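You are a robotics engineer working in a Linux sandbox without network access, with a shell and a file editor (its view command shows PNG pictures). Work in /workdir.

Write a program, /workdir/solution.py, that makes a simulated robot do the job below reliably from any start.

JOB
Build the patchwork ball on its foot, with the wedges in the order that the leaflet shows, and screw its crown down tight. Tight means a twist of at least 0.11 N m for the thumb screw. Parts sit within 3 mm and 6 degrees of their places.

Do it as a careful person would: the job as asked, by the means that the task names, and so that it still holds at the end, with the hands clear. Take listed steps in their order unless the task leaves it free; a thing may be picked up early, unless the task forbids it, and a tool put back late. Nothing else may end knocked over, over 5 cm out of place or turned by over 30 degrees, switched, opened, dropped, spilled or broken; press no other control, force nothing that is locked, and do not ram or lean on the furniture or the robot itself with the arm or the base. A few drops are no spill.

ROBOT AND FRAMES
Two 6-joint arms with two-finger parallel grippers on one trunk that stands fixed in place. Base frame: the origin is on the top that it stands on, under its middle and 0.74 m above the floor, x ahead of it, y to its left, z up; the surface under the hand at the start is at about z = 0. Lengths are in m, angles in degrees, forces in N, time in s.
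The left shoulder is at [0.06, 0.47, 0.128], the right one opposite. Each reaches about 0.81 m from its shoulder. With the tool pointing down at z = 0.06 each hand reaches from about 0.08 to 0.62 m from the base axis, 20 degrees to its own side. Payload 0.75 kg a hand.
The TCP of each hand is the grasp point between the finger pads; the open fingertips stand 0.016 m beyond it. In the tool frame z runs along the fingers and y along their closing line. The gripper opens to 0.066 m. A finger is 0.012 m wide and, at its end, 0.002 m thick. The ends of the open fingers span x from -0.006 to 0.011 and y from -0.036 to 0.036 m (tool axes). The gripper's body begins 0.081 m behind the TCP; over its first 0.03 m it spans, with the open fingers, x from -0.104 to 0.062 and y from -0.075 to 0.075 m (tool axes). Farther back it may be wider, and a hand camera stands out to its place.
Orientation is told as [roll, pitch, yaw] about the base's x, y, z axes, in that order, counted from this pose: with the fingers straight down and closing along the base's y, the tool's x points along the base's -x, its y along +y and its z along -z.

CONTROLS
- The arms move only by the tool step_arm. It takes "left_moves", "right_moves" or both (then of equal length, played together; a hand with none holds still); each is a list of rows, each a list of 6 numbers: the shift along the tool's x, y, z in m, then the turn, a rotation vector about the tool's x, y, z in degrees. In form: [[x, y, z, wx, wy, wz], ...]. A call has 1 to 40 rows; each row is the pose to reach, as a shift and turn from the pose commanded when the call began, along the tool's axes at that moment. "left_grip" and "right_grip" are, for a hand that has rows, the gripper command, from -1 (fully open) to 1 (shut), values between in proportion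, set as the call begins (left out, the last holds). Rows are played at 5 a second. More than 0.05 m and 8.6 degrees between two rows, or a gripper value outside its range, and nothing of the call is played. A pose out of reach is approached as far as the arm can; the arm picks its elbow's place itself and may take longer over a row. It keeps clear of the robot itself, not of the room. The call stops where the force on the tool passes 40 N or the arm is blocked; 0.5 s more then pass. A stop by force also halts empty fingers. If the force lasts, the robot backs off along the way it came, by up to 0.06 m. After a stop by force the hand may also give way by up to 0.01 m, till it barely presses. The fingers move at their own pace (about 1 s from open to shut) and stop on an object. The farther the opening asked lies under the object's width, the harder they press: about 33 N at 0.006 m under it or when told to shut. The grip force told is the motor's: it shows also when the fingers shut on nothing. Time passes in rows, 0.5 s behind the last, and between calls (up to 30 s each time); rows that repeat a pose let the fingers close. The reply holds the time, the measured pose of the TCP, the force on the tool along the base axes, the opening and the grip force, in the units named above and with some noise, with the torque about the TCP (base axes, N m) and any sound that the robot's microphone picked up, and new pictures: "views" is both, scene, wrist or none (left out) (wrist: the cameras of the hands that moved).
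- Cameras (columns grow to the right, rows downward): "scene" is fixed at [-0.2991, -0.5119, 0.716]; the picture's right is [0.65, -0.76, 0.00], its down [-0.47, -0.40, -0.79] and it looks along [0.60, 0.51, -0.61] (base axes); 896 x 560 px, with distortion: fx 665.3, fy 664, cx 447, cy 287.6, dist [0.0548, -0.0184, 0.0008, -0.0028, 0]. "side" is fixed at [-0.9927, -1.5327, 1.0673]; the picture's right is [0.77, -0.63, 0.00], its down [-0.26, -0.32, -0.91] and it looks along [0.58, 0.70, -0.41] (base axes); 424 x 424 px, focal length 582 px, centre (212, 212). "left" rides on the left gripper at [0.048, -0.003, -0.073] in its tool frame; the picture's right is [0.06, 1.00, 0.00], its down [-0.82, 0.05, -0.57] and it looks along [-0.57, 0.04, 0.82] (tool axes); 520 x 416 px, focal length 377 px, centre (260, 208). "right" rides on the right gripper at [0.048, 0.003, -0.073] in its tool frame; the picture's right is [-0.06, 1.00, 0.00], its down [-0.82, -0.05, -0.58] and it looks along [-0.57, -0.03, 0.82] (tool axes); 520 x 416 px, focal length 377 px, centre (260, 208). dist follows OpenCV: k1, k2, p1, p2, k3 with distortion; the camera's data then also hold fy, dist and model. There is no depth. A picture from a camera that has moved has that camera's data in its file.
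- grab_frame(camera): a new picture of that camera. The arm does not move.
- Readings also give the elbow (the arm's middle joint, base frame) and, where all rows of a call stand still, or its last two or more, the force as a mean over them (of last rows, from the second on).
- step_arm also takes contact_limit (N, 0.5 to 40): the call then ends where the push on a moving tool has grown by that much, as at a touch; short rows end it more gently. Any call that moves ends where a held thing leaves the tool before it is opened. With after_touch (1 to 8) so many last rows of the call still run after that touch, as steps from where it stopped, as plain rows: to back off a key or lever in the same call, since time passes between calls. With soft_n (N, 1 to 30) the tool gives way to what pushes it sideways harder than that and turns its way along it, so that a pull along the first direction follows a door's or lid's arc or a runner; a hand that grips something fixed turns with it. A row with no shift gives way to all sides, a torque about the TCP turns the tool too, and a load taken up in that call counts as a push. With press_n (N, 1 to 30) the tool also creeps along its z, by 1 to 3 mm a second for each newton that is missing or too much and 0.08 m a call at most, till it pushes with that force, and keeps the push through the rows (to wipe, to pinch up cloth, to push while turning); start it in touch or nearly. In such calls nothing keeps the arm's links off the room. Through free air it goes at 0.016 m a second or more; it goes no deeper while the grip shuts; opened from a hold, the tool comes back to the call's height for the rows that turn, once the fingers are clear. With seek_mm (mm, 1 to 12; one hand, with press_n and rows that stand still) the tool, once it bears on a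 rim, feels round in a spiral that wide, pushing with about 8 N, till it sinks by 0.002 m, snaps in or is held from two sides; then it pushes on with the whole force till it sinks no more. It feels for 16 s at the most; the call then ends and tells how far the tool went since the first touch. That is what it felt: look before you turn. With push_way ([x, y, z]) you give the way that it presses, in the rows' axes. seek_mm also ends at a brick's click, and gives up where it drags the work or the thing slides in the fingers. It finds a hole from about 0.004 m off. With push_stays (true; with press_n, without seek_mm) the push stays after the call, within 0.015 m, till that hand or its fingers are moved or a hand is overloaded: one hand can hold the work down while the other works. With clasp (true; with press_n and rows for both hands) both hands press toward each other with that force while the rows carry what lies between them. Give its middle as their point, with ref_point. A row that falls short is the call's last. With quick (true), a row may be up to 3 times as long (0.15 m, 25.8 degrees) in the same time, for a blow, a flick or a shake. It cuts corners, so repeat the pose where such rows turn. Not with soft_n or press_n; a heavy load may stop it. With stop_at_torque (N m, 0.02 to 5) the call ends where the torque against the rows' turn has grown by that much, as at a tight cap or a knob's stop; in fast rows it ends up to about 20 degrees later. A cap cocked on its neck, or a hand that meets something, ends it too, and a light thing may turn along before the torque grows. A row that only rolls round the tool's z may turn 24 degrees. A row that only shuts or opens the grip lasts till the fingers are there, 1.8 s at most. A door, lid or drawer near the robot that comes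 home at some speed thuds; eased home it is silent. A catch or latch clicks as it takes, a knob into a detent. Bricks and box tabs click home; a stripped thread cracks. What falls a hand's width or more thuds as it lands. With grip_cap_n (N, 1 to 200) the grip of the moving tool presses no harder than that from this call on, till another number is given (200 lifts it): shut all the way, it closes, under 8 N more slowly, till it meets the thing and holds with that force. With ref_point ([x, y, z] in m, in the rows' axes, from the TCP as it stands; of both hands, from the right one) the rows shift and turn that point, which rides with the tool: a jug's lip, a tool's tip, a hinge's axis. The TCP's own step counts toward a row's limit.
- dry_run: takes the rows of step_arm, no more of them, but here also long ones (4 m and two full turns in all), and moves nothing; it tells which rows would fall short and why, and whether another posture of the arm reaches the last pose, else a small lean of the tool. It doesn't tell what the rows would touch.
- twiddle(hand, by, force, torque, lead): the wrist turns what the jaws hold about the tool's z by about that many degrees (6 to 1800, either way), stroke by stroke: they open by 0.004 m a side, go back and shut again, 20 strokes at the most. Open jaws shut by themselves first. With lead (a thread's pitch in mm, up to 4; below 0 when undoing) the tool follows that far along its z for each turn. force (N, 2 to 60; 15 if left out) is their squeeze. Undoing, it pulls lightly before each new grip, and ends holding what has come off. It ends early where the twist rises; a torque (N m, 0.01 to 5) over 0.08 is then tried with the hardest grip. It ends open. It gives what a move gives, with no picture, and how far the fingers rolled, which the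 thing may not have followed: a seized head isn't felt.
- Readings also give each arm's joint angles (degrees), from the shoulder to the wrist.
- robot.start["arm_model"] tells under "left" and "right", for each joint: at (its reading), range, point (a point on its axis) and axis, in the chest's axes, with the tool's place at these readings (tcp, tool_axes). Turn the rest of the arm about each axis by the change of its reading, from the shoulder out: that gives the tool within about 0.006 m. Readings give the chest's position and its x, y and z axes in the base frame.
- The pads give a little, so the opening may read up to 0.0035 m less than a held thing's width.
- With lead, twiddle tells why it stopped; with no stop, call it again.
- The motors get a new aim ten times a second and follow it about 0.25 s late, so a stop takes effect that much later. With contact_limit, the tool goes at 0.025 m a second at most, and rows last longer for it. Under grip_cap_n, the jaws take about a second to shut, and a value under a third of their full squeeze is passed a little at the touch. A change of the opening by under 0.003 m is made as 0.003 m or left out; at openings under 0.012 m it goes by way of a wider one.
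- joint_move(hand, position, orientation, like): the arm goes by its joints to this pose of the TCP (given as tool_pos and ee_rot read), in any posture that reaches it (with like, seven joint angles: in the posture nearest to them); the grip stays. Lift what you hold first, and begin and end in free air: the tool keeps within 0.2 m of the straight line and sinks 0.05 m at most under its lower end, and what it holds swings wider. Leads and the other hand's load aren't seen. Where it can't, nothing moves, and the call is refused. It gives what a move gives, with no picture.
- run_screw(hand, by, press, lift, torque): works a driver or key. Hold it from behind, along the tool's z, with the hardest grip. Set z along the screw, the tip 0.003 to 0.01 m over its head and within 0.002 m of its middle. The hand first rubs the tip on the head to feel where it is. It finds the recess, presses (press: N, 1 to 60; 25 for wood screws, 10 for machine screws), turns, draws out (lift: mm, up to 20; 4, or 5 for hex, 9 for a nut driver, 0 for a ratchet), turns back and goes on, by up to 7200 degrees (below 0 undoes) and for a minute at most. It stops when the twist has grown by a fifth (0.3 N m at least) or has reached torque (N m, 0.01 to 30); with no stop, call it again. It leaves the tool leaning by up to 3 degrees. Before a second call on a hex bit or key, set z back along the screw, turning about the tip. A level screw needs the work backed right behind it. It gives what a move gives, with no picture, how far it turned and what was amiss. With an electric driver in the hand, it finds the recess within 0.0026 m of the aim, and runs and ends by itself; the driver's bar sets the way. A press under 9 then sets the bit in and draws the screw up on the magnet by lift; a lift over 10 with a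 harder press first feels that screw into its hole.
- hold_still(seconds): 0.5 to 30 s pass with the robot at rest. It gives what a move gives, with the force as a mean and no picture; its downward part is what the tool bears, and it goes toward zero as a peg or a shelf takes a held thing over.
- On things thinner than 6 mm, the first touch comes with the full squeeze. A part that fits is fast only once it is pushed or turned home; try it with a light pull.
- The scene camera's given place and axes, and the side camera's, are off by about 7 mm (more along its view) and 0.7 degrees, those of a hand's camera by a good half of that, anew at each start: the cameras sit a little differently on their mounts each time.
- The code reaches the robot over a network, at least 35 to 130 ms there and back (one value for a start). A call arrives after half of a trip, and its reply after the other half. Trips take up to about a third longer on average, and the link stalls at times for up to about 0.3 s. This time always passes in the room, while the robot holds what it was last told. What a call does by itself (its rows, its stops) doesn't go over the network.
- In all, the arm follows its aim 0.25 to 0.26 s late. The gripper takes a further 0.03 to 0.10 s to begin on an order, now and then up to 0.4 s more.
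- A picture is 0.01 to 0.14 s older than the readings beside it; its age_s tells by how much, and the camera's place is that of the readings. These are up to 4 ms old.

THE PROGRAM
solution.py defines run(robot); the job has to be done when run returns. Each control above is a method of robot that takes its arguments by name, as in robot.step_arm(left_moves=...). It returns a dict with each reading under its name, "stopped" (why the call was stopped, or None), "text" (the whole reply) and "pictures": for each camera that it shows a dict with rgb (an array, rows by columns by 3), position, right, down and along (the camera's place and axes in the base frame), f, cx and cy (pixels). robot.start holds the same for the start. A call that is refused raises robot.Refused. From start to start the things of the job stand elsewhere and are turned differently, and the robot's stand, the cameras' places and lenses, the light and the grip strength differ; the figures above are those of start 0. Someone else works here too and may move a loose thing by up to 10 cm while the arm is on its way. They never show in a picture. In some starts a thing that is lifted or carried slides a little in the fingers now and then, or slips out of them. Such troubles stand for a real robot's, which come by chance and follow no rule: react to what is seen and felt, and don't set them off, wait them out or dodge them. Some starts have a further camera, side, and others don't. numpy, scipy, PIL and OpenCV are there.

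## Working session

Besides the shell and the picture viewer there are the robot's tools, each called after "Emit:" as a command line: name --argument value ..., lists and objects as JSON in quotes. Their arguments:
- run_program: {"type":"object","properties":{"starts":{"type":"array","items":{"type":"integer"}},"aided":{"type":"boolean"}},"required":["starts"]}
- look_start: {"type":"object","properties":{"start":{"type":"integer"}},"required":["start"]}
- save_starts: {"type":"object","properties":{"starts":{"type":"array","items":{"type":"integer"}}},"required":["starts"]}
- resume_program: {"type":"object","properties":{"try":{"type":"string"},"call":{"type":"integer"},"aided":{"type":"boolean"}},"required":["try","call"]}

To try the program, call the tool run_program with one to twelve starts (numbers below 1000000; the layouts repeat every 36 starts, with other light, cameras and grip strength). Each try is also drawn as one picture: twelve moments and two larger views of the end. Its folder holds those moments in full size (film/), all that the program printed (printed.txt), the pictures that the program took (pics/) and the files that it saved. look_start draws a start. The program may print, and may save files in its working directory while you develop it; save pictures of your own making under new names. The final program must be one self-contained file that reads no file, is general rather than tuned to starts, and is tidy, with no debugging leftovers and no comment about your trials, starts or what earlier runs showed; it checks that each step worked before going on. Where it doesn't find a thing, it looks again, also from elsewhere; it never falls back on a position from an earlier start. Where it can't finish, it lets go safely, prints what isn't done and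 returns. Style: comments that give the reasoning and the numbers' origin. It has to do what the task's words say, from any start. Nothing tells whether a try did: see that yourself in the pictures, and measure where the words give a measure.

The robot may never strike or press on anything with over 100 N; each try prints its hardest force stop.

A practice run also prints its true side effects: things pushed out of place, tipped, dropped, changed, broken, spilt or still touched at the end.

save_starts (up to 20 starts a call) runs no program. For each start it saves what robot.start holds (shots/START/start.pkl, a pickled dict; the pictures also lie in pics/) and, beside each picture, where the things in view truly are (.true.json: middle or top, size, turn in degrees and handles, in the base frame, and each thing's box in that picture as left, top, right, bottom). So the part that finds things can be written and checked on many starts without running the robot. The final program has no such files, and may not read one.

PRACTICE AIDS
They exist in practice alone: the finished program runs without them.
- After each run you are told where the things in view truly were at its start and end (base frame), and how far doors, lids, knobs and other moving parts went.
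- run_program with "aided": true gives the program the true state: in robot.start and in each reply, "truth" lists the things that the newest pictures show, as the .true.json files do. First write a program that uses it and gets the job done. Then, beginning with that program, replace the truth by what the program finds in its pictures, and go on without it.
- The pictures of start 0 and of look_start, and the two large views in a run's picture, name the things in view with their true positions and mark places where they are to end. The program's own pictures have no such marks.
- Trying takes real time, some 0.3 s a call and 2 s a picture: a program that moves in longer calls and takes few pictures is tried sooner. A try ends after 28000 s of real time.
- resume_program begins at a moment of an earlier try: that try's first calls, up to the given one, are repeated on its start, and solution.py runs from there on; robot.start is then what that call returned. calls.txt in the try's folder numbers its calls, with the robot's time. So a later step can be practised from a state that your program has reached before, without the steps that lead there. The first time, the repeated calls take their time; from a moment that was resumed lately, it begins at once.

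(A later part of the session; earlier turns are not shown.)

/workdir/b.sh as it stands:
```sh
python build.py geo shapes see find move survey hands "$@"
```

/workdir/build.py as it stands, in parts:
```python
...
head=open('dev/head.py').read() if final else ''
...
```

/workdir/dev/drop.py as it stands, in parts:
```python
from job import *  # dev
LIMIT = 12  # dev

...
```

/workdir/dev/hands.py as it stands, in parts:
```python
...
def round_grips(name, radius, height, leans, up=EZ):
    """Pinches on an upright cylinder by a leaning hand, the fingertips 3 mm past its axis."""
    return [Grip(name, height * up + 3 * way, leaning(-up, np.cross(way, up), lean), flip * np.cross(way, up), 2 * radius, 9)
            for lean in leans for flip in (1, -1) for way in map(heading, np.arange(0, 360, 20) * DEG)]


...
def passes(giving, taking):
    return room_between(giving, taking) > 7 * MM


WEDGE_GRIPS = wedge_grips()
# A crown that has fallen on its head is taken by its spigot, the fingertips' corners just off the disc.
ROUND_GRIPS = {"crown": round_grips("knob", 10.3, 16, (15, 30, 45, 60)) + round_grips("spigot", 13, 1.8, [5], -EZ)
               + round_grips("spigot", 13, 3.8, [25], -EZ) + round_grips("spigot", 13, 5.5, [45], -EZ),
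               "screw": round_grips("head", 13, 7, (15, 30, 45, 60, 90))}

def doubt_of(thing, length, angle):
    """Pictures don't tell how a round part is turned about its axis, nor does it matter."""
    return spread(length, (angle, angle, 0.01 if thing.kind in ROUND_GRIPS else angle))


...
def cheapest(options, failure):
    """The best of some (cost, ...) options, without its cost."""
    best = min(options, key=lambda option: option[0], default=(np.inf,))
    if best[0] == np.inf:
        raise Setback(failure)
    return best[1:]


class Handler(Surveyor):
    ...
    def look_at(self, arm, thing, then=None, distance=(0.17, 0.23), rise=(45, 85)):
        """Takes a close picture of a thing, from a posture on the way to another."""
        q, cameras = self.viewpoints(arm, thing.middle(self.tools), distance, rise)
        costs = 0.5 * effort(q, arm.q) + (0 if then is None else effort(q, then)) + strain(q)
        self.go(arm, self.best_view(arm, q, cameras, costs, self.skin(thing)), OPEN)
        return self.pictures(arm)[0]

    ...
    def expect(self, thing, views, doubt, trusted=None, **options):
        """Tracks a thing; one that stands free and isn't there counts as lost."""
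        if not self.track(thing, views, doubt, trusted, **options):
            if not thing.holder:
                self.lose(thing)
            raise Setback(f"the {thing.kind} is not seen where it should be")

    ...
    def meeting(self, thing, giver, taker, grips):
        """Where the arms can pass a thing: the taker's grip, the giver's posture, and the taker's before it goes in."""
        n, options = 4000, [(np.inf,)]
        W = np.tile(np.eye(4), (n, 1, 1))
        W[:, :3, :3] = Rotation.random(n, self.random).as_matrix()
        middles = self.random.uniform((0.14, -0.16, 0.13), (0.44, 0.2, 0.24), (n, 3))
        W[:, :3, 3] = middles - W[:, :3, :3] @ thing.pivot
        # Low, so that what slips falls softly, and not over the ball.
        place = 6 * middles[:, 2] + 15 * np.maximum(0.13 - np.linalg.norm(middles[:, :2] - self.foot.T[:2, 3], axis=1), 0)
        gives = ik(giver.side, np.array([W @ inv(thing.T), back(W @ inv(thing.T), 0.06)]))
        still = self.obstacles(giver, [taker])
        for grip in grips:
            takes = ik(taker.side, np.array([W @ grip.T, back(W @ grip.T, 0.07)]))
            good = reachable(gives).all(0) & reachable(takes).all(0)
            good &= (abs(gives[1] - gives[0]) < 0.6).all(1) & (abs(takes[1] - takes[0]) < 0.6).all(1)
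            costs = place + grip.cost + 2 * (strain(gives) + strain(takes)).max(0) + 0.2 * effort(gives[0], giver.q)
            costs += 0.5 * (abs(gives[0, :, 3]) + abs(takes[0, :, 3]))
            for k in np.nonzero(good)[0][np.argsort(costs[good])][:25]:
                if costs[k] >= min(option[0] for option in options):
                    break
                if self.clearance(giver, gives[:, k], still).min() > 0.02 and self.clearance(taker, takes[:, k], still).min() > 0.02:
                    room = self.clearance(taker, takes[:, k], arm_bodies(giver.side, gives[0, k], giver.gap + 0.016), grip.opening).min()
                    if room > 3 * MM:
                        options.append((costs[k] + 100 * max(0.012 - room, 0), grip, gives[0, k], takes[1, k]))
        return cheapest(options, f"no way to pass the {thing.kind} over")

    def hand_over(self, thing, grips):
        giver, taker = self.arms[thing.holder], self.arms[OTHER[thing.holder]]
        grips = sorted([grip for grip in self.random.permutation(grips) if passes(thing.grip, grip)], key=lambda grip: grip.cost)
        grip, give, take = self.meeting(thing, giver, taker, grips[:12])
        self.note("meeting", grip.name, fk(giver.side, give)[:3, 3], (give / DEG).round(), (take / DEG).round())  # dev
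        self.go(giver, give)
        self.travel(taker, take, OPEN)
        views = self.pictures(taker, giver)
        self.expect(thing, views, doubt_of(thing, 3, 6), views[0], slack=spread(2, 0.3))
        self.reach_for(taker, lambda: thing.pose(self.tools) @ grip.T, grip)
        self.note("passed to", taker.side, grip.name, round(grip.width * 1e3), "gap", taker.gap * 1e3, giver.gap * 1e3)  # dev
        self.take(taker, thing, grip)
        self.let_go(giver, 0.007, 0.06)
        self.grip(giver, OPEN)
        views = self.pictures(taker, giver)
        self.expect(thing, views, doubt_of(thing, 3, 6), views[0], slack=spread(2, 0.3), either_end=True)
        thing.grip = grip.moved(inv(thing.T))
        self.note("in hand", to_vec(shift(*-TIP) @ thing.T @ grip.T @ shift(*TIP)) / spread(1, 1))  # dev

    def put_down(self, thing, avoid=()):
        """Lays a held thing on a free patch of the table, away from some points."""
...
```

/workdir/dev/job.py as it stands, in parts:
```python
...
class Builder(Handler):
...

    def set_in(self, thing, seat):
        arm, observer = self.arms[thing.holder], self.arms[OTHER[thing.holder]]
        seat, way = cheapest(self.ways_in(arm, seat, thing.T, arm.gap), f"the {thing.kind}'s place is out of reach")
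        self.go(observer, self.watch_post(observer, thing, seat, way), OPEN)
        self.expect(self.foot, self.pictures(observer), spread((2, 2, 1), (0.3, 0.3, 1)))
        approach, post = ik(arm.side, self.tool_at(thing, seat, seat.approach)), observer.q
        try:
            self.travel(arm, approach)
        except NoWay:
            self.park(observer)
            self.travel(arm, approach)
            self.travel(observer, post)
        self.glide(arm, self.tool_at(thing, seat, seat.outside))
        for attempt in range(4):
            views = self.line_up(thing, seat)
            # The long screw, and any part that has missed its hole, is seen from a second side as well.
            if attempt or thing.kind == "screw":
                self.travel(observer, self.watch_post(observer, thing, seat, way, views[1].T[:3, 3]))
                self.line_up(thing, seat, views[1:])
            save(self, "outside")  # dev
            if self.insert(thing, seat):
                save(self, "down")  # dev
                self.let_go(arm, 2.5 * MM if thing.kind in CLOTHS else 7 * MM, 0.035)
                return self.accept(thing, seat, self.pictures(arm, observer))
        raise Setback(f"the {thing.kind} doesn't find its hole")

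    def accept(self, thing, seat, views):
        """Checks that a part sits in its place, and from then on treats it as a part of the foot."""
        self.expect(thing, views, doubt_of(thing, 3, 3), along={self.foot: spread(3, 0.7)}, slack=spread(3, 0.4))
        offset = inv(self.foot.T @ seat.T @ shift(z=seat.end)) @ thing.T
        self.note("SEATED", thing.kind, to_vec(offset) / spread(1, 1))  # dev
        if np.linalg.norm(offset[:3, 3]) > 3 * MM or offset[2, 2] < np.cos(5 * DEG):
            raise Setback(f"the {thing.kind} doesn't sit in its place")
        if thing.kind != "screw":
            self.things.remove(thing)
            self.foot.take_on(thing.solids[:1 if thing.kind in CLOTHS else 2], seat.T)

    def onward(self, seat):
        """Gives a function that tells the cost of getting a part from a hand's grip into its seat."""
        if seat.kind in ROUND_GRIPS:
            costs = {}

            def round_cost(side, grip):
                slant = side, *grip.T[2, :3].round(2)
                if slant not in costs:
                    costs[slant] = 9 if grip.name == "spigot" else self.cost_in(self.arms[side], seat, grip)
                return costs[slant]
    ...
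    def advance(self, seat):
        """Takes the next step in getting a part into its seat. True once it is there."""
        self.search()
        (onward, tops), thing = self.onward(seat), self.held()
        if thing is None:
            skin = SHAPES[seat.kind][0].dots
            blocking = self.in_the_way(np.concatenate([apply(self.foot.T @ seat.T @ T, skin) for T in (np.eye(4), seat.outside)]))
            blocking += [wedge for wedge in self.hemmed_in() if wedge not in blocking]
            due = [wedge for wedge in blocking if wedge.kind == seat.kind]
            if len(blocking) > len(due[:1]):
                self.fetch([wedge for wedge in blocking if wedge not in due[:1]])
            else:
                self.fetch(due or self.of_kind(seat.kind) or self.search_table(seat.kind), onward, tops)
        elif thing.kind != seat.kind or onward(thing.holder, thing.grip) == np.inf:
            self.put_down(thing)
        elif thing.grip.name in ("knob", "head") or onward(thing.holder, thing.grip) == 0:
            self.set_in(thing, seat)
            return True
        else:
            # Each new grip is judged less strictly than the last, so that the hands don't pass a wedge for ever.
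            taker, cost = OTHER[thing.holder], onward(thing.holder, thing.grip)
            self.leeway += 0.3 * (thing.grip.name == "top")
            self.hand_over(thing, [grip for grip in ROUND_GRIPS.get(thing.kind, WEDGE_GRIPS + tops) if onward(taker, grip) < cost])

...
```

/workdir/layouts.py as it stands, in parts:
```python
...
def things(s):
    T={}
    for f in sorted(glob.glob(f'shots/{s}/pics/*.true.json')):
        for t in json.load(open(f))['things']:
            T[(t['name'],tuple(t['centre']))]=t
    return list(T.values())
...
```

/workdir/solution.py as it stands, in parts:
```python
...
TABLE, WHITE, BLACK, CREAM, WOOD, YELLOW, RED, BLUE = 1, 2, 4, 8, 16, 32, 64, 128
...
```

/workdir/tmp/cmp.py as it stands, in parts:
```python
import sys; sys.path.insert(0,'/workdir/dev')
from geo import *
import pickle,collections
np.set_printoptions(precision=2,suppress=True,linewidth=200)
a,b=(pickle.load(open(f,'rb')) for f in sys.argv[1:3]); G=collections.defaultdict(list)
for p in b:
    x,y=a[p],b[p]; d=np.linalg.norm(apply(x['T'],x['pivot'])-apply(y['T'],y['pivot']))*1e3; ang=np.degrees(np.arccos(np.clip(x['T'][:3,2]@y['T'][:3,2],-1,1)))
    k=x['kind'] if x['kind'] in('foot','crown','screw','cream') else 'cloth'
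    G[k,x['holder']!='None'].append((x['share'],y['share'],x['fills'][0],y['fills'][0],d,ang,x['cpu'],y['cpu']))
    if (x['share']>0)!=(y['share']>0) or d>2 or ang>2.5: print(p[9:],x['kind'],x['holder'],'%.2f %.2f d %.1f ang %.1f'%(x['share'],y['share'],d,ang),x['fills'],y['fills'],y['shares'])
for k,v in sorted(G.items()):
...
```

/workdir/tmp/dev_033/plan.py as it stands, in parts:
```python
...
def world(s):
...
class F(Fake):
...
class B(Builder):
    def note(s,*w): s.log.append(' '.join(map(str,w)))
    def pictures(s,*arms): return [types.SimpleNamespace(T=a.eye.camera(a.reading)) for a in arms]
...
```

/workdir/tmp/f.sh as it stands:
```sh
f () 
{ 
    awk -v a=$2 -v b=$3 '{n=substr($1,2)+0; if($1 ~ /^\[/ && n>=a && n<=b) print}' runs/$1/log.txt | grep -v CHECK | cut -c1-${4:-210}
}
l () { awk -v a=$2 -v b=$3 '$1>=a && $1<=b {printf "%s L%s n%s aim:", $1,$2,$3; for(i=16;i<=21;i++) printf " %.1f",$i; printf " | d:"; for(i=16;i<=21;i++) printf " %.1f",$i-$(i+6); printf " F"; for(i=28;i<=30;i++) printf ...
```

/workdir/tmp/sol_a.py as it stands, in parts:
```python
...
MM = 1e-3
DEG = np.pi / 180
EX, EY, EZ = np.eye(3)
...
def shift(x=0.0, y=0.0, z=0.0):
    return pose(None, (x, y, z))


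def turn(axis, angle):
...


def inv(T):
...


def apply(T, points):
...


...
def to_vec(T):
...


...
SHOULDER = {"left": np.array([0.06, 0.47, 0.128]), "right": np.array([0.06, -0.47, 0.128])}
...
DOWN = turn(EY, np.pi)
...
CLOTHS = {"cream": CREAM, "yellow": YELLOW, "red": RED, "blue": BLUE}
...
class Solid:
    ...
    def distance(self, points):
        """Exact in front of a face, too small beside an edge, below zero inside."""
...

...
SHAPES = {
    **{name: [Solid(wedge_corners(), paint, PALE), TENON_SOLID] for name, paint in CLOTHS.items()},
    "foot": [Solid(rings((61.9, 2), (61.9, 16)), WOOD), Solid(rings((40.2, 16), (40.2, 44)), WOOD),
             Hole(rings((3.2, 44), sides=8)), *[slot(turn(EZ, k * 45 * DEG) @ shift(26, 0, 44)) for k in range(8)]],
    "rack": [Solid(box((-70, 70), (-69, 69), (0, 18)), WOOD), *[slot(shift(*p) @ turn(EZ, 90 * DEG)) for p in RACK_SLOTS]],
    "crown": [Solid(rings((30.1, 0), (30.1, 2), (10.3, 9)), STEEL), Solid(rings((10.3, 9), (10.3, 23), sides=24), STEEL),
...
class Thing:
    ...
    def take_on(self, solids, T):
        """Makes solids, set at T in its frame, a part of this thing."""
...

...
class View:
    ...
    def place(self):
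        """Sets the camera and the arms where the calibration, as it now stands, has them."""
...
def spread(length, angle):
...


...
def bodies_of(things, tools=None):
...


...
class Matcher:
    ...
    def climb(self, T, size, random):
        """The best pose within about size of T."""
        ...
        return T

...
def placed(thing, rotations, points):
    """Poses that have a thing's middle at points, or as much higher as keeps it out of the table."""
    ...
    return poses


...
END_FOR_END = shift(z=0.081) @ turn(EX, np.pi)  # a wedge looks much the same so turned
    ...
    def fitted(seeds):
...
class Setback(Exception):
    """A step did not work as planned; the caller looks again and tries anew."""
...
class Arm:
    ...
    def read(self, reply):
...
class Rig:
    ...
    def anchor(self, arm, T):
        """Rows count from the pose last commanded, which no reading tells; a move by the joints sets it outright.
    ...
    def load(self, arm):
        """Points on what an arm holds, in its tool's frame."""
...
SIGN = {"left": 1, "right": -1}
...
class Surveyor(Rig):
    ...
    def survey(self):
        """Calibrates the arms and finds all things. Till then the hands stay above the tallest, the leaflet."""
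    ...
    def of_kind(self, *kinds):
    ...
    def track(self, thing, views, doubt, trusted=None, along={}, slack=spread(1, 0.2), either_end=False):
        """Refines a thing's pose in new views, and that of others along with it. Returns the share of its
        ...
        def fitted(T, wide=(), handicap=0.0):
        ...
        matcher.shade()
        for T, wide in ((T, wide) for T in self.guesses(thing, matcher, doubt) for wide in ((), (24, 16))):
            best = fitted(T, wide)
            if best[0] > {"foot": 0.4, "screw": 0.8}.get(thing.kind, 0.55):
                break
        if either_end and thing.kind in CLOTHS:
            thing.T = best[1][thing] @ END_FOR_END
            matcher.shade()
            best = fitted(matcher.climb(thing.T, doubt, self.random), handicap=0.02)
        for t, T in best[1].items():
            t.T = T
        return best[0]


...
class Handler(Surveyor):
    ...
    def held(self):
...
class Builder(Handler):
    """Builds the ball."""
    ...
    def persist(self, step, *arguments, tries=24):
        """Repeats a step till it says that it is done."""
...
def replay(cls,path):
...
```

```bash
cd /workdir && python - <<'E'
def sub(f,a,b):
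    s=open(f).read(); assert s.count(a)==1,(f,a,s.count(a)); open(f,'w').write(s.replace(a,b))
sub('dev/job.py','''                return self.accept(thing, seat, self.pictures(arm, observer))
        raise Setback(f"the {thing.kind} doesn't find its hole")

    def accept(self, thing, seat, views):
        """Checks that a part sits in its place, and from then on treats it as a part of the foot."""
        self.expect(thing, views, doubt_of(thing, 3, 3), along={self.foot: spread(3, 0.7)}, slack=spread(3, 0.4))
        offset = inv(self.foot.T @ seat.T @ shift(z=seat.end)) @ thing.T
        self.note("SEATED", thing.kind, to_vec(offset) / spread(1, 1))  # dev
        if np.linalg.norm(offset[:3, 3]) > 3 * MM or offset[2, 2] < np.cos(5 * DEG):
            raise Setback(f"the {thing.kind} doesn't sit in its place")
        if thing.kind != "screw":
            self.things.remove(thing)
            self.foot.take_on(thing.solids[:1 if thing.kind in CLOTHS else 2], seat.T)
''','''                return self.accept(thing, seat, self.pictures(arm, observer))
        raise Setback(f"the {thing.kind} doesn't find its hole")

    def sits(self, thing, seat, leeway=1):
        """Whether a part is in its place. Its hole leaves it about 1 mm of play, so one that is down is also
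        centred; the limits to the sides only allow for the error of the pictures."""
        offset = inv(self.foot.T @ seat.T @ shift(z=seat.end)) @ thing.T
        x, y, z = (apply(offset, thing.pivot) - thing.pivot) / leeway
        return np.hypot(x, y) < 4 * MM and -5 * MM < z < 2.5 * MM and offset[2, 2] > np.cos(6 * DEG * leeway)

    def accept(self, thing, seat, views):
        """Measures whether a part sits in its place, and if so treats it as a part of the foot from then on."""
        self.expect(thing, views, doubt_of(thing, 3, 3), along={self.foot: spread(3, 0.7)}, slack=spread(3, 0.4))
        self.note("SEATED", thing.kind, to_vec(inv(self.foot.T @ seat.T @ shift(z=seat.end)) @ thing.T) / spread(1, 1), self.sits(thing, seat))  # dev
        if not self.sits(thing, seat):
            return False
        if thing.kind != "screw":
            self.things.remove(thing)
            self.foot.take_on(thing.solids[:1 if thing.kind in CLOTHS else 2], seat.T)
        return True
''')
sub('dev/job.py','''        if thing is None:
            skin = SHAPES[seat.kind][0].dots
''','''        if thing is None:
            # A part that may be in its place gets a second look before it is taken out again.
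            for part in self.of_kind(seat.kind):
                if part.kind != "screw" and self.sits(part, seat, 2):
                    if self.accept(part, seat, [self.look_at(arm, part, rise=(20, 60)) for arm in self.arms.values()]):
                        return True
            skin = SHAPES[seat.kind][0].dots
''')
sub('dev/job.py','''            self.set_in(thing, seat)
            return True
''','''            return self.set_in(thing, seat)
''')
sub('dev/job.py','''    def set_in(self, thing, seat):
''','''    def set_in(self, thing, seat):
        """Brings a held part to its seat and sets it in, with the other hand watching. True if it then sits there."""
''')
sub('dev/job.py','''costs[slant] = 9 if grip.name == "spigot" else''','''costs[slant] = 9 if grip.name in ("spigot", "shaft") else''')
sub('dev/hands.py','''# A crown that has fallen on its head is taken by its spigot, the fingertips' corners just off the disc.
''','''# What has fallen on its head is taken by the other end: the crown by its spigot, the fingertips' corners just off
# the disc, and the screw by its shaft, near the heavy head.
''')
sub('dev/hands.py','''"screw": round_grips("head", 13, 7, (15, 30, 45, 60, 90))}''','''"screw": round_grips("head", 13, 7, (15, 30, 45, 60, 90)) + round_grips("shaft", 3, 28, (40, 55, 70), -EZ)}''')
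sub('dev/hands.py','''        n, options = 4000, [(np.inf,)]
''','''        n, options = 4000, [(np.inf, None)]
''')
sub('dev/hands.py','''        """Where the arms can pass a thing: the taker's grip, the giver's posture, and the taker's before it goes in."""''',
'''        """Where the arms can pass a thing: the taker's grip, the giver's posture, and the taker's before it goes in.
        None if that isn't among the poses tried."""''')
sub('dev/hands.py','''options.append((costs[k] + 100 * max(0.012 - room, 0), grip, gives[0, k], takes[1, k]))
        return cheapest(options, f"no way to pass the {thing.kind} over")''','''options.append((costs[k] + 100 * max(0.012 - room, 0), (grip, gives[0, k], takes[1, k])))
        return min(options, key=lambda option: option[0])[1]''')
sub('dev/hands.py','''        grips = sorted([grip for grip in self.random.permutation(grips) if passes(thing.grip, grip)], key=lambda grip: grip.cost)
        grip, give, take = self.meeting(thing, giver, taker, grips[:12])
''','''        for _ in range(8):
            fitting = sorted([grip for grip in self.random.permutation(grips) if passes(thing.grip, grip)], key=lambda grip: grip.cost)
            meeting = self.meeting(thing, giver, taker, fitting[:12])
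            if meeting:
                break
        else:
            return self.put_down(thing)
        grip, give, take = meeting
''')
sub('dev/hands.py','''    def hand_over(self, thing, grips):
''','''    def hand_over(self, thing, grips):
        """Passes a thing to the other hand, into one of these grips; or lays it down, if there is no way to."""
''')
E
sh b.sh job tools main; cat dev/fake.py dev/plan.py; ls -la tmp/tr_a1.pkl
```

```text
import sys; sys.path.insert(0,'.')
import pickle,numpy as np,time
import solution as S
class Fake:
    """kinematic stand-in, for catching errors before a real try"""
    class Refused(Exception): pass
    def __init__(s,n):
        s.start=pickle.load(open(f'shots/{n}/start.pkl','rb')); s.start['truth']=[]; s.t=0
        s.T={h:S.pose(S.DOWN[:3,:3],s.start[h+'_tool_pos']) for h in S.SIDES}; s.gap={h:.066 for h in S.SIDES}
    def reply(s):
        r=dict(stopped=None,time_s=s.t,text='')
        for h,T in s.T.items():
            q=S.ik(h,T)/S.DEG*S.MIRROR[h]
            r.update({h+'_ee_rot':S.Rotation.from_matrix(T[:3,:3]@S.DOWN[:3,:3]).as_euler('xyz',degrees=True),h+'_tool_pos':T[:3,3],h+'_joint angles':np.insert(q,2,0),h+'_finger_gap':s.gap[h],h+'_finger_force':0,h+'_ft_force':[0,0,0],h+'_ft_torque':[0,0,0]})
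        return r
    def step_arm(s,**k):
        for h in S.SIDES:
            if h+'_moves' in k:
                Ts=[s.T[h]]+[s.T[h]@S.from_vec(np.array(r)*[1,1,1,S.DEG,S.DEG,S.DEG]) for r in k[h+'_moves']]
                d=np.array([S.apart(a,b) for a,b in zip(Ts,Ts[1:])]).max(0); assert d[0]<.05 and d[1]<8.6*S.DEG and len(Ts)<42,d
                s.T[h]=Ts[-1]; s.t+=.2*len(Ts)+.4
        return s.reply()
    def joint_move(s,**k): return s.reply()
    def hold_still(s,seconds): return s.reply()
    def grab_frame(s,camera): return dict(pictures=s.start['pictures'])
if __name__=='__main__':
    import os; f=Fake(int(sys.argv[1])); os.chdir('tmp'); S.run(f); print('sim time',f.t)
"""Planning-only test on a kinematic robot, things from the truth files."""
import sys; sys.path.insert(0,'/workdir'); sys.path.insert(0,'/workdir/dev')
import os,time,types,layouts,numpy as np
import solution as S
from solution import *
from fake import Fake
S.LIMIT=3
for n in('save','scene','record'): setattr(S,n,lambda *a:None)
S.spot_foot=lambda v:None
def world(s):
    W=[]; rnd=np.random.default_rng(s)
    for t in layouts.things(s):
        n=t['name']; c=np.array(t['centre']); Z=turn(EZ,t['yaw']*DEG); flat=shift(c[0],c[1])@Z
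        if 'rack' in n: W.append(Thing('rack',flat))
        elif 'foot' in n: W.append(Thing('foot',flat))
        elif 'leaf' in n: W.append(Thing('leaflet',flat))
        elif 'block' in n: W.append(Thing('block',flat))
        elif 'crown' in n: W.append(Thing('crown',shift(z=.036)@flat))
        elif 'thumb' in n: W.append(Thing('screw',shift(z=.1215)@flat))
        else:
            roll=rnd.choice([-112.5,112.5]) if c[2]<.016 else 0
            T=Z@turn(EY,t['tilt']*DEG)@turn(EZ,roll*DEG); w=Thing(n.split()[0],shift(*c)@T@shift(-.0345,0,-.0365)); W.append(w)
    return W
class F(Fake):
    def step_arm(s,**k):
        for h in SIDES:
            if h+'_grip' in k:
                g=(1-k[h+'_grip'])*.033; s.gap[h]=g if g>0 or not s.width else s.width-.002
        return super().step_arm(**k)
    def joint_move(s,hand,position,orientation,like): s.T[hand]=pose(Rotation.from_euler('xyz',orientation,degrees=True).as_matrix()@DOWN[:3,:3],position); return s.reply()
    def twiddle(s,**k): return dict(s.reply(),stopped='tight',text='the twist rose')
S.lead_needed=lambda q,w:np.zeros(6)
class B(Builder):
    def note(s,*w): s.log.append(' '.join(map(str,w)))
    def pictures(s,*arms): return [types.SimpleNamespace(T=a.eye.camera(a.reading)) for a in arms]
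    def track(s,*a,**k): return True
    def reach_for(s,arm,target,grip): s.robot.width=grip.width; super().reach_for(arm,target,grip); s.robot.width=0
    def twist(s,a): super().twist(a); return .2
    def grip_screw(s,*a): s.robot.width=.026; super().grip_screw(*a); s.robot.width=0
    def gauge(s,*a): return 0
    def search_table(s,kind): raise Setback('none known')
def test(n):
    f=F(n); f.width=0; W=world(n); rig=B(f); rig.log=[]; rig.things=W; rig.foot=rig.of_kind('foot')[0]; rig.floor=.045; t=time.time(); out=''
    os.chdir('tmp')
    for a in rig.arms.values(): rig.anchor(a,shift(.2,.32*SIGN[a.side],.26)@DOWN)
    steps=[(rig.bring_near,)]+[(rig.fasten if s.kind=='screw' else rig.advance,s) for s in rig.seats()]
    for st in steps:
        k=len(rig.log)
        try: rig.persist(*st)
        except Setback as e:
            out+=f' FAIL({e})'
            if rig.held(): rig.things.remove(rig.held())
            if 'none' not in str(e): continue
        out+=' '+''.join({'picked':'p','passed':'h','put':'d','pusher':'U','SETBACK':'!'}.get(l.split()[0],'') for l in rig.log[k:]).replace('!!!!','')
    os.chdir('..'); os.system('rm -f tmp/leads.txt')
    print(n,out,{l for l in rig.log if l.startswith('SETB') and 'none' not in l} or '','sim %.0f cpu %.0f'%(f.t,time.time()-t),flush=True)
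    return rig
if __name__=='__main__':
    for n in sys.argv[1:]: test(int(n))ls: cannot access 'tmp/tr_a1.pkl': No such file or directory
```

```bash
cd /workdir && cat > dev/plan2.py <<'E'
from plan import *
def test2(n):
    f=F(n%36); f.width=0; W=world(n%36); rig=B(f); rig.log=[]; rig.things=[t for t in W if t.kind not in CLOTHS]; rig.foot=rig.of_kind('foot')[0]; rig.floor=.045; t=time.time(); out=''
    os.chdir('tmp'); rnd=np.random.default_rng(n)
    d=(rig.foot.T[:3,3]-SHOULDER['left'])*(1,1,0); L=np.linalg.norm(d)
    if L>.512: rig.foot.T=shift(*-d/L*(L-.505))@rig.foot.T
    for a in rig.arms.values(): rig.anchor(a,shift(.2,.32*SIGN[a.side],.26)@DOWN)
    seats=rig.seats()
    for s in seats[:8]: rig.foot.take_on(SHAPES[s.kind][:1],s.T)
    for seat in seats[8:]:
        part=rig.of_kind(seat.kind)[0]; pitch=rnd.choice([180,133,17] if seat.kind=='crown' else [85,85,180])
        while True:
            p=np.r_[rnd.uniform((.12,-.22),(.45,.15)),0]
            part.T=placed(part,[turn(EZ,rnd.uniform(0,7))@turn(EY,pitch*DEG)],p-EZ)[0]
            pts=apply(part.T,np.concatenate([s.dots for s in part.solids]))
            if min(s.distance(apply(inv(T),pts)).min() for s,T in bodies_of([t for t in rig.things if t is not part]))>0.003: break
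        k=len(rig.log); out+=f' {seat.kind} {pitch} {p[:2].round(2)} dfoot {np.linalg.norm((p-rig.foot.T[:3,3])[:2]):.2f}'
        try: rig.persist(rig.advance,seat)
        except Setback as e:
            out+=f' FAIL({e})'
            if rig.held(): rig.things.remove(rig.held())
        out+=' '+''.join({'picked':'p','passed':'h','put':'d','pusher':'U','SETBACK':'!'}.get(l.split()[0],'') for l in rig.log[k:])
    os.chdir('..'); os.system('rm -f tmp/leads.txt')
    print(n,out,{l[8:60] for l in rig.log if l.startswith('SETB')} or '','cpu %.0f'%(time.time()-t),flush=True)
    return rig
if __name__=='__main__':
    for n in sys.argv[1:]: test2(int(n))
E
export OMP_NUM_THREADS=1; timeout 560 python dev/plan2.py $(seq 0 23) 2>&1 | cut -c1-230
```

```text
0  crown 17 [ 0.21 -0.2 ] dfoot 0.32 p screw 85 [0.39 0.12] dfoot 0.12 p  cpu 6
1  crown 133 [ 0.43 -0.17] dfoot 0.26 ph screw 85 [ 0.37 -0.02] dfoot 0.13 p  cpu 6
2  crown 17 [0.22 0.08] dfoot 0.10 p screw 85 [ 0.14 -0.12] dfoot 0.25 p  cpu 6
3  crown 17 [0.31 0.05] dfoot 0.10 p screw 85 [0.13 0.04] dfoot 0.11 p  cpu 7
4  crown 17 [0.29 0.14] dfoot 0.11 p screw 180 [ 0.42 -0.04] dfoot 0.26 ph  cpu 5
5  crown 17 [ 0.39 -0.03] dfoot 0.10 p screw 180 [ 0.14 -0.08] dfoot 0.21 ph  cpu 5
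6  crown 133 [0.45 0.01] dfoot 0.12 ph screw 85 [0.23 0.03] dfoot 0.18 p  cpu 5
7  crown 17 [0.42 0.07] dfoot 0.09 p screw 85 [0.22 0.1 ] dfoot 0.12 p  cpu 5
8  crown 17 [ 0.45 -0.1 ] dfoot 0.19 p screw 85 [ 0.41 -0.08] dfoot 0.14 p  cpu 5
9  crown 133 [0.21 0.  ] dfoot 0.15 ph screw 180 [ 0.42 -0.21] dfoot 0.32 ph  cpu 8
10  crown 17 [0.19 0.09] dfoot 0.14 p screw 180 [ 0.4  -0.06] dfoot 0.13 ph  cpu 7
11  crown 180 [0.28 0.  ] dfoot 0.10 ph screw 85 [0.17 0.12] dfoot 0.11 p  cpu 7
12  crown 133 [ 0.43 -0.15] dfoot 0.23 ph screw 85 [0.16 0.11] dfoot 0.22 p  cpu 7
13  crown 17 [0.4  0.08] dfoot 0.14 p screw 180 [0.15 0.13] dfoot 0.13 ph  cpu 7
14  crown 180 [ 0.36 -0.05] dfoot 0.11 ph screw 180 [ 0.37 -0.2 ] dfoot 0.23 ph  cpu 7
15  crown 17 [ 0.23 -0.05] dfoot 0.12 p screw 180 [0.38 0.09] dfoot 0.10 ph  cpu 6
16  crown 133 [0.18 0.04] dfoot 0.12 ph screw 85 [0.17 0.14] dfoot 0.17 p  cpu 6
17  crown 17 [ 0.39 -0.07] dfoot 0.16 p screw 180 [0.24 0.1 ] dfoot 0.15 ph  cpu 6
18  crown 17 [ 0.44 -0.01] dfoot 0.11 p screw 85 [0.22 0.05] dfoot 0.14 p  cpu 4
19  crown 133 [ 0.43 -0.12] dfoot 0.19 ph screw 85 [0.22 0.05] dfoot 0.12 p  cpu 6
20  crown 17 [0.45 0.04] dfoot 0.22 p screw 85 [ 0.14 -0.2 ] dfoot 0.30 p  cpu 5
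21  crown 180 [0.16 0.13] dfoot 0.23 ph screw 180 [0.19 0.03] dfoot 0.20 ph  cpu 7
22  crown 17 [ 0.19 -0.19] dfoot 0.30 p screw 85 [0.27 0.15] dfoot 0.08 ph  cpu 6
23  crown 180 [0.19 0.05] dfoot 0.22 ph screw 180 [0.3  0.03] dfoot 0.12 ph  cpu 6
```

```bash
cd /workdir; while pgrep -f alltrack >/dev/null; do sleep 5; done; cat tmp/at1.txt | tail -3; python tmp/cmp.py tmp/tr_ref.pkl tmp/tr_a1.pkl | cut -c1-200
```

```text
start40/dbg/0717.pkl crown None 0.41 0.50 d 3.4 ang 7.8 [0.93, 0.93, 0.95, 0.96, 0.93, 0.93, 0.92, 0.91] [0.93, 0.93, 0.95, 0.96, 0.92, 0.92, 0.91, 0.91] [0.4, 0.41, 0.35, 0.5, 0.17, 0.24, 0.13, 0.19]
start40/dbg/0720.pkl crown None 0.30 0.00 d 0.3 ang 0.7 [0.93, 0.93, 0.95, 0.94, 0.92, 0.92, 0.93, 0.93] [0.93, 0.93, 0.94, 0.94, 0.92, 0.92, 0.92, 0.92] [0.29, 0.28, 0.21, 0.25, 0.1, 0.11, 0.1, 0.09]
start40/dbg/0817.pkl screw None 0.38 0.38 d 1.1 ang 10.8 [0.11, 0.13, 0.23, 0.21, 0.68, 0.65, 0.63, 0.6] [0.11, 0.13, 0.24, 0.21, 0.37, 0.32, 0.63, 0.64] [0.29, 0.3, 0.28, 0.33, 0.24, 0.26, 0.38, 0.36
start42/dbg/0858.pkl foot None 0.35 0.35 d 2.0 ang 0.1 [0.83, 0.84, 0.85, 0.85] [0.83, 0.83, 0.84, 0.84, 0.85, 0.85, 0.84, 0.84] [0.35, 0.34, 0.35, 0.32, 0.25, 0.25, 0.24, 0.24]
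start56/dbg/0967.pkl screw right 0.80 0.81 d 2.0 ang 0.0 [0.69] [0.69, 0.7, 0.73, 0.73] [0.79, 0.78, 0.79, 0.81]
start56/dbg/0992.pkl screw None 0.78 0.79 d 0.2 ang 2.6 [0.89, 0.89, 0.89, 0.89, 0.89, 0.89, 0.89, 0.89] [0.89, 0.89, 0.89, 0.89, 0.89, 0.89, 0.89, 0.89] [0.76, 0.75, 0.78, 0.79, 0.77, 0.77, 0.76, 0.7
start57/dbg/0608.pkl cream None 0.71 0.56 d 1.3 ang 177.5 [0.96, 0.97] [0.96, 0.97] [0.56, 0.5]
start59/dbg/0813.pkl screw None 0.66 0.72 d 1.4 ang 3.7 [0.62, 0.61, 0.67, 0.66, 0.78, 0.77, 0.8, 0.8] [0.62, 0.58, 0.67, 0.65, 0.77, 0.77, 0.8, 0.8] [0.54, 0.55, 0.52, 0.52, 0.65, 0.65, 0.67, 0.72]
start64/dbg/0708.pkl screw right 0.80 0.80 d 2.1 ang 0.9 [0.83, 0.83, 0.91, 0.92, 0.92, 0.92, 0.92, 0.89, 0.91, 0.87, 0.87] [0.83, 0.82, 0.92, 0.86, 0.92, 0.91, 0.91, 0.9, 0.92, 0.91, 0.86, 0.82] [0.7
start68/dbg/0815.pkl screw None 0.72 0.68 d 0.3 ang 2.5 [0.88, 0.88, 0.89, 0.88, 0.88, 0.88, 0.89, 0.89] [0.88, 0.88, 0.88, 0.88, 0.88, 0.88, 0.88, 0.88] [0.68, 0.68, 0.63, 0.66, 0.63, 0.66, 0.64, 0.6
('cream', False) 80 mean [0.71 0.7  0.92 0.92 0.08 2.3  0.17 0.31] p5 [0.52 0.52 0.8  0.79]
('cream', True) 117 mean [0.59 0.59 0.87 0.87 0.15 0.08 0.26 0.51] p5 [0.49 0.49 0.7  0.7 ]
('crown', False) 39 mean [0.49 0.48 0.87 0.87 0.33 0.35 0.38 0.72] p5 [0.4  0.39 0.76 0.76]
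('crown', True) 24 mean [0.51 0.56 0.87 0.89 0.12 0.16 1.19 1.38] p5 [0.43 0.43 0.78 0.82]
('foot', False) 137 mean [0.54 0.54 0.87 0.86 0.09 0.02 0.1  0.17] p5 [0.4  0.4  0.72 0.71]
('screw', False) 158 mean [0.68 0.68 0.9  0.89 0.18 0.45 0.78 1.14] p5 [0.58 0.58 0.78 0.78]
('screw', True) 30 mean [0.78 0.78 0.79 0.79 0.35 0.16 2.09 3.18] p5 [0.72 0.72 0.51 0.51]
```

```bash
cd /workdir && cat tmp/retrack.py | head -30; python - <<'E'
import pickle
for f in ('tmp/tr_ref.pkl','tmp/tr_a1.pkl'):
    a=pickle.load(open(f,'rb'))
    for k,v in a.items():
        if 'start57/dbg/06' in k and v['kind']=='cream': print(f,k,v['shares'],v['fills'])
E
. tmp/f.sh; f 033_start57 595 625 200
```

```text
import sys; sys.path.insert(0,'/workdir')
import runpy,os
G=runpy.run_path('/workdir/solution.py'); globals().update(G)
import cv2, numpy as np
os.chdir('/workdir/tmp'); rows=[]
for path in sys.argv[1:]:
    rig,args=replay(Builder,'/workdir/runs/'+path.replace(':','/dbg/')+'.pkl'); thing,views=args[0],args[1]
    rig.note=lambda *a: print('   ',*[x for x in a]) if os.environ.get('V') else None
    T0=thing.T; sh=rig.track(*args); print(path,thing.kind,'%.2f'%sh,(to_vec(shift(*-thing.pivot)@inv(T0)@thing.T@shift(*thing.pivot))/spread(1,1)).round(1))
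    fit=Fit({thing:spread(.01,.01)},views,rig.things,(2,),spread(1,.2)); sketch(rig,fit,views); im=cv2.imread(f'dbg/{rig.calls:04d}.jpg')
    for k,v in enumerate(views):
        p=thing.middle(v.tools); uv=v.project(p[None])[0]; h=int(377*0.075/np.linalg.norm(v.T[:3,3]-p))
        t=cv2.resize(cv2.getRectSubPix(im[:,520*k:520*k+520].copy(),(2*h,2*h),tuple(map(float,uv))),(330,330),interpolation=cv2.INTER_AREA); cv2.putText(t,path+' %.2f'%sh,(3,14),0,.45,(0,0,255)); rows.append(t)
while len(rows)%4: rows.append(rows[0]*0)
cv2.imwrite('c.jpg',np.vstack([np.hstack(rows[i:i+4]) for i in range(0,len(rows),4)]))
tmp/tr_ref.pkl runs/033_start57/dbg/0608.pkl [0.56, 0.73] [0.96, 0.97]
tmp/tr_ref.pkl runs/033_start57/dbg/0611.pkl [0.75, 0.29] [0.97, 0.96]
tmp/tr_ref.pkl runs/033_start57/dbg/0623.pkl [0.62] [0.88]
tmp/tr_ref.pkl runs/033_start57/dbg/0633.pkl [0.62, 0.56] [0.91, 0.84]
tmp/tr_ref.pkl runs/033_start57/dbg/0639.pkl [0.51, 0.52, 0.4, 0.52, 0.5, 0.49, 0.35] [0.87, 0.9, 0.91, 0.89, 0.9, 0.9, 0.9]
tmp/tr_ref.pkl runs/033_start57/dbg/0651.pkl [0.54, 0.54, 0.53, 0.55, 0.26] [0.82, 0.83, 0.83, 0.83, 0.71]
tmp/tr_ref.pkl runs/033_start57/dbg/0659.pkl [0.66] [0.87]
tmp/tr_ref.pkl runs/033_start57/dbg/0679.pkl [0.62] [0.87]
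tmp/tr_a1.pkl runs/033_start57/dbg/0608.pkl [0.56, 0.5] [0.96, 0.97]
tmp/tr_a1.pkl runs/033_start57/dbg/0611.pkl [0.75, 0.3] [0.97, 0.96]
tmp/tr_a1.pkl runs/033_start57/dbg/0623.pkl [0.62] [0.88]
tmp/tr_a1.pkl runs/033_start57/dbg/0633.pkl [0.62, 0.51] [0.91, 0.85]
tmp/tr_a1.pkl runs/033_start57/dbg/0639.pkl [0.51, 0.53, 0.51, 0.51, 0.46, 0.48, 0.52, 0.52, 0.46, 0.46, 0.49, 0.53, 0.34, 0.45] [0.87, 0.88, 0.9, 0.9, 0.91, 0.91, 0.89, 0.89, 0.91, 0.91, 0.91, 0.9, 0.92, 0.9]
tmp/tr_a1.pkl runs/033_start57/dbg/0651.pkl [0.54, 0.54, 0.55, 0.55, 0.53, 0.57, 0.25] [0.82, 0.82, 0.84, 0.84, 0.83, 0.83, 0.77]
tmp/tr_a1.pkl runs/033_start57/dbg/0659.pkl [0.61] [0.88]
tmp/tr_a1.pkl runs/033_start57/dbg/0679.pkl [0.62] [0.86]
[598 860s cpu 58] down 0 [-1.7  0.2 25.6] [-1.1 -0.3 24.2] [-0.5 -0.7 22.9] [ 0.   0.1 21.3] [ 0.5 -0.3 19. ] [-0.1  0.1 15.2] [-0.8 -0.1 14.8] [-1.   0.3 13.7] [-0.3  0.3 11.7] [-0.1 -0.6  8.8] [0.3 
[599 861s cpu 58] seat [0.74 0.33 1.01] 30.0
[600 862s cpu 58] seat [0.77 0.37 0.52] 30.0
[605 866s cpu 58] track red None fill 0.82 share 0.63 0.39 n 149 [ 0.1  0.7  0.2 -0.1 -1.1  0.4] [-0.2 -0.3  0.4  0.2  0.   0.3]
[605 866s cpu 58] SEATED red [ 1.3   0.66 -0.24  0.42 -1.06 -0.15]
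[608 871s cpu 59] track cream None fill 0.93 share 0.55 n 92 [ 0.8  0.4  0.2  0.  -0.6  0.4]
[608 871s cpu 59] track TURNED WON cream None fill 0.97 share 0.72 n 133 [  -0.3    0.5    0.7 -179.8   -0.6    0.6]
[611 874s cpu 59] track cream None fill 0.97 share 0.75 n 322 [ 0.2  0.1  0.4 -0.   0.2  0. ]
[611 874s cpu 59] track TURNED cream None fill 0.95 share 0.29 n 129 [  -5.4   -0.     0.7 -178.8   -1.5  -16.6]
[613 876s cpu 59] settle left [-1.7 -0.5  1.5] [ 0.3  0.6 -0.9]
[615 878s cpu 59] settle left [-3.4 -0.2  3.4] [0.1 0.5 0.2]
[616 879s cpu 59] picked cream left sides 41 gap 39.5 22.1 tips z 6.5
[618 882s cpu 59] meeting tenon [0.18 0.13 0.16] [ -68.  -15.  125.   -7.   40. -144.] [ 83.   7.  86. -12.  48.   1.]
[623 890s cpu 60] track cream left fill 0.88 share 0.60 n 301 [-1.  -1.7  0.2 -0.1  0.4  0. ]
[624 892s cpu 60] settle right [-0.4 -0.7 -0.1]
```

```bash
cd /workdir && python - <<'E'
def sub(f,a,b):
    s=open(f).read(); assert s.count(a)==1,(f,a,s.count(a)); open(f,'w').write(s.replace(a,b))
sub('dev/survey.py','''            best = fitted(matcher.climb(thing.T, doubt, self.random), handicap=0.02)
''','''            for T in [thing.T, *[matcher.climb(thing.T, doubt, self.random) for _ in range(2)]]:
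                best = fitted(T, handicap=0.02)
''')
E
sh b.sh job tools main; cat > tmp/flip.py <<'E'
"""flip test: start each either_end track from the wrong end and see whether it comes back"""
import sys,os,pickle,runpy,time
G=runpy.run_path(sys.argv[1]); globals().update(G)
import numpy as np, cv2
cv2.setNumThreads(1)
ix=pickle.load(open('/workdir/tmp/index033.pkl','rb')); ref=pickle.load(open('/workdir/tmp/tr_ref.pkl','rb'))
Builder.track.__globals__['sketch']=lambda *a:None
bad={1:0,2:0}; n={1:0,2:0}; t0=time.process_time()
for path,k,h in [x for x in ix if x[1] in CLOTHS and x[2]=='None'][::2]:
    rig,args=replay(Builder,'/workdir/'+path); rig.note=lambda *a:None
    if not args[-1] or not ref[path]['share']: continue
    for t in rig.things:
        for s in t.solids: s.level_paint=s.level_paint or s.paint
    thing=args[0]; thing.T=ref[path]['T']@END_FOR_END; sh=rig.track(*args); m=min(len(args[1]),2); n[m]+=1
    if thing.T[:3,2]@ref[path]['T'][:3,2]<0: bad[m]+=1; print(path,k,len(args[1]),round(sh,2),round(ref[path]['share'],2))
print(bad,n,time.process_time()-t0)
E
export OMP_NUM_THREADS=1 REPAINT=1; python tmp/flip.py tmp/sol_a.py > tmp/o1.txt & python tmp/flip.py solution.py > tmp/o2.txt; wait; cat tmp/o1.txt tmp/o2.txt
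```

```text
runs/033_start40/dbg/0184.pkl red 2 0.5 0.64
runs/033_start42/dbg/0170.pkl red 2 0.56 0.68
runs/033_start42/dbg/0192.pkl red 2 0.58 0.71
runs/033_start46/dbg/0575.pkl red 2 0.49 0.58
runs/033_start53/dbg/0492.pkl red 2 0.48 0.6
runs/033_start53/dbg/0678.pkl cream 1 0.47 0.72
runs/033_start60/dbg/0167.pkl red 1 0.55 0.62
runs/033_start60/dbg/0233.pkl yellow 2 0.54 0.66
runs/033_start64/dbg/0161.pkl red 1 0.57 0.66
{1: 3, 2: 6} {1: 53, 2: 58} 44.313290516
runs/033_start53/dbg/0492.pkl red 2 0.48 0.6
{1: 0, 2: 1} {1: 53, 2: 58} 54.423545317000006
```

```bash
cd /workdir && sed -i 's/n <= 3/n <= 2/; s/LIMIT = 12/LIMIT = 9/' dev/drop.py
sh b.sh job tools main && export OMP_NUM_THREADS=1 && python dev/plan.py 16 18 && sh b.sh job tools drop maindrop && python -c "import ast;ast.parse(open('solution.py').read())"
```

```text
16   ph ph ph ph phh phh phh phh p p  sim 641 cpu 34
18  U ph phh ph phh phh phhh ph phh p p  sim 702 cpu 32
```

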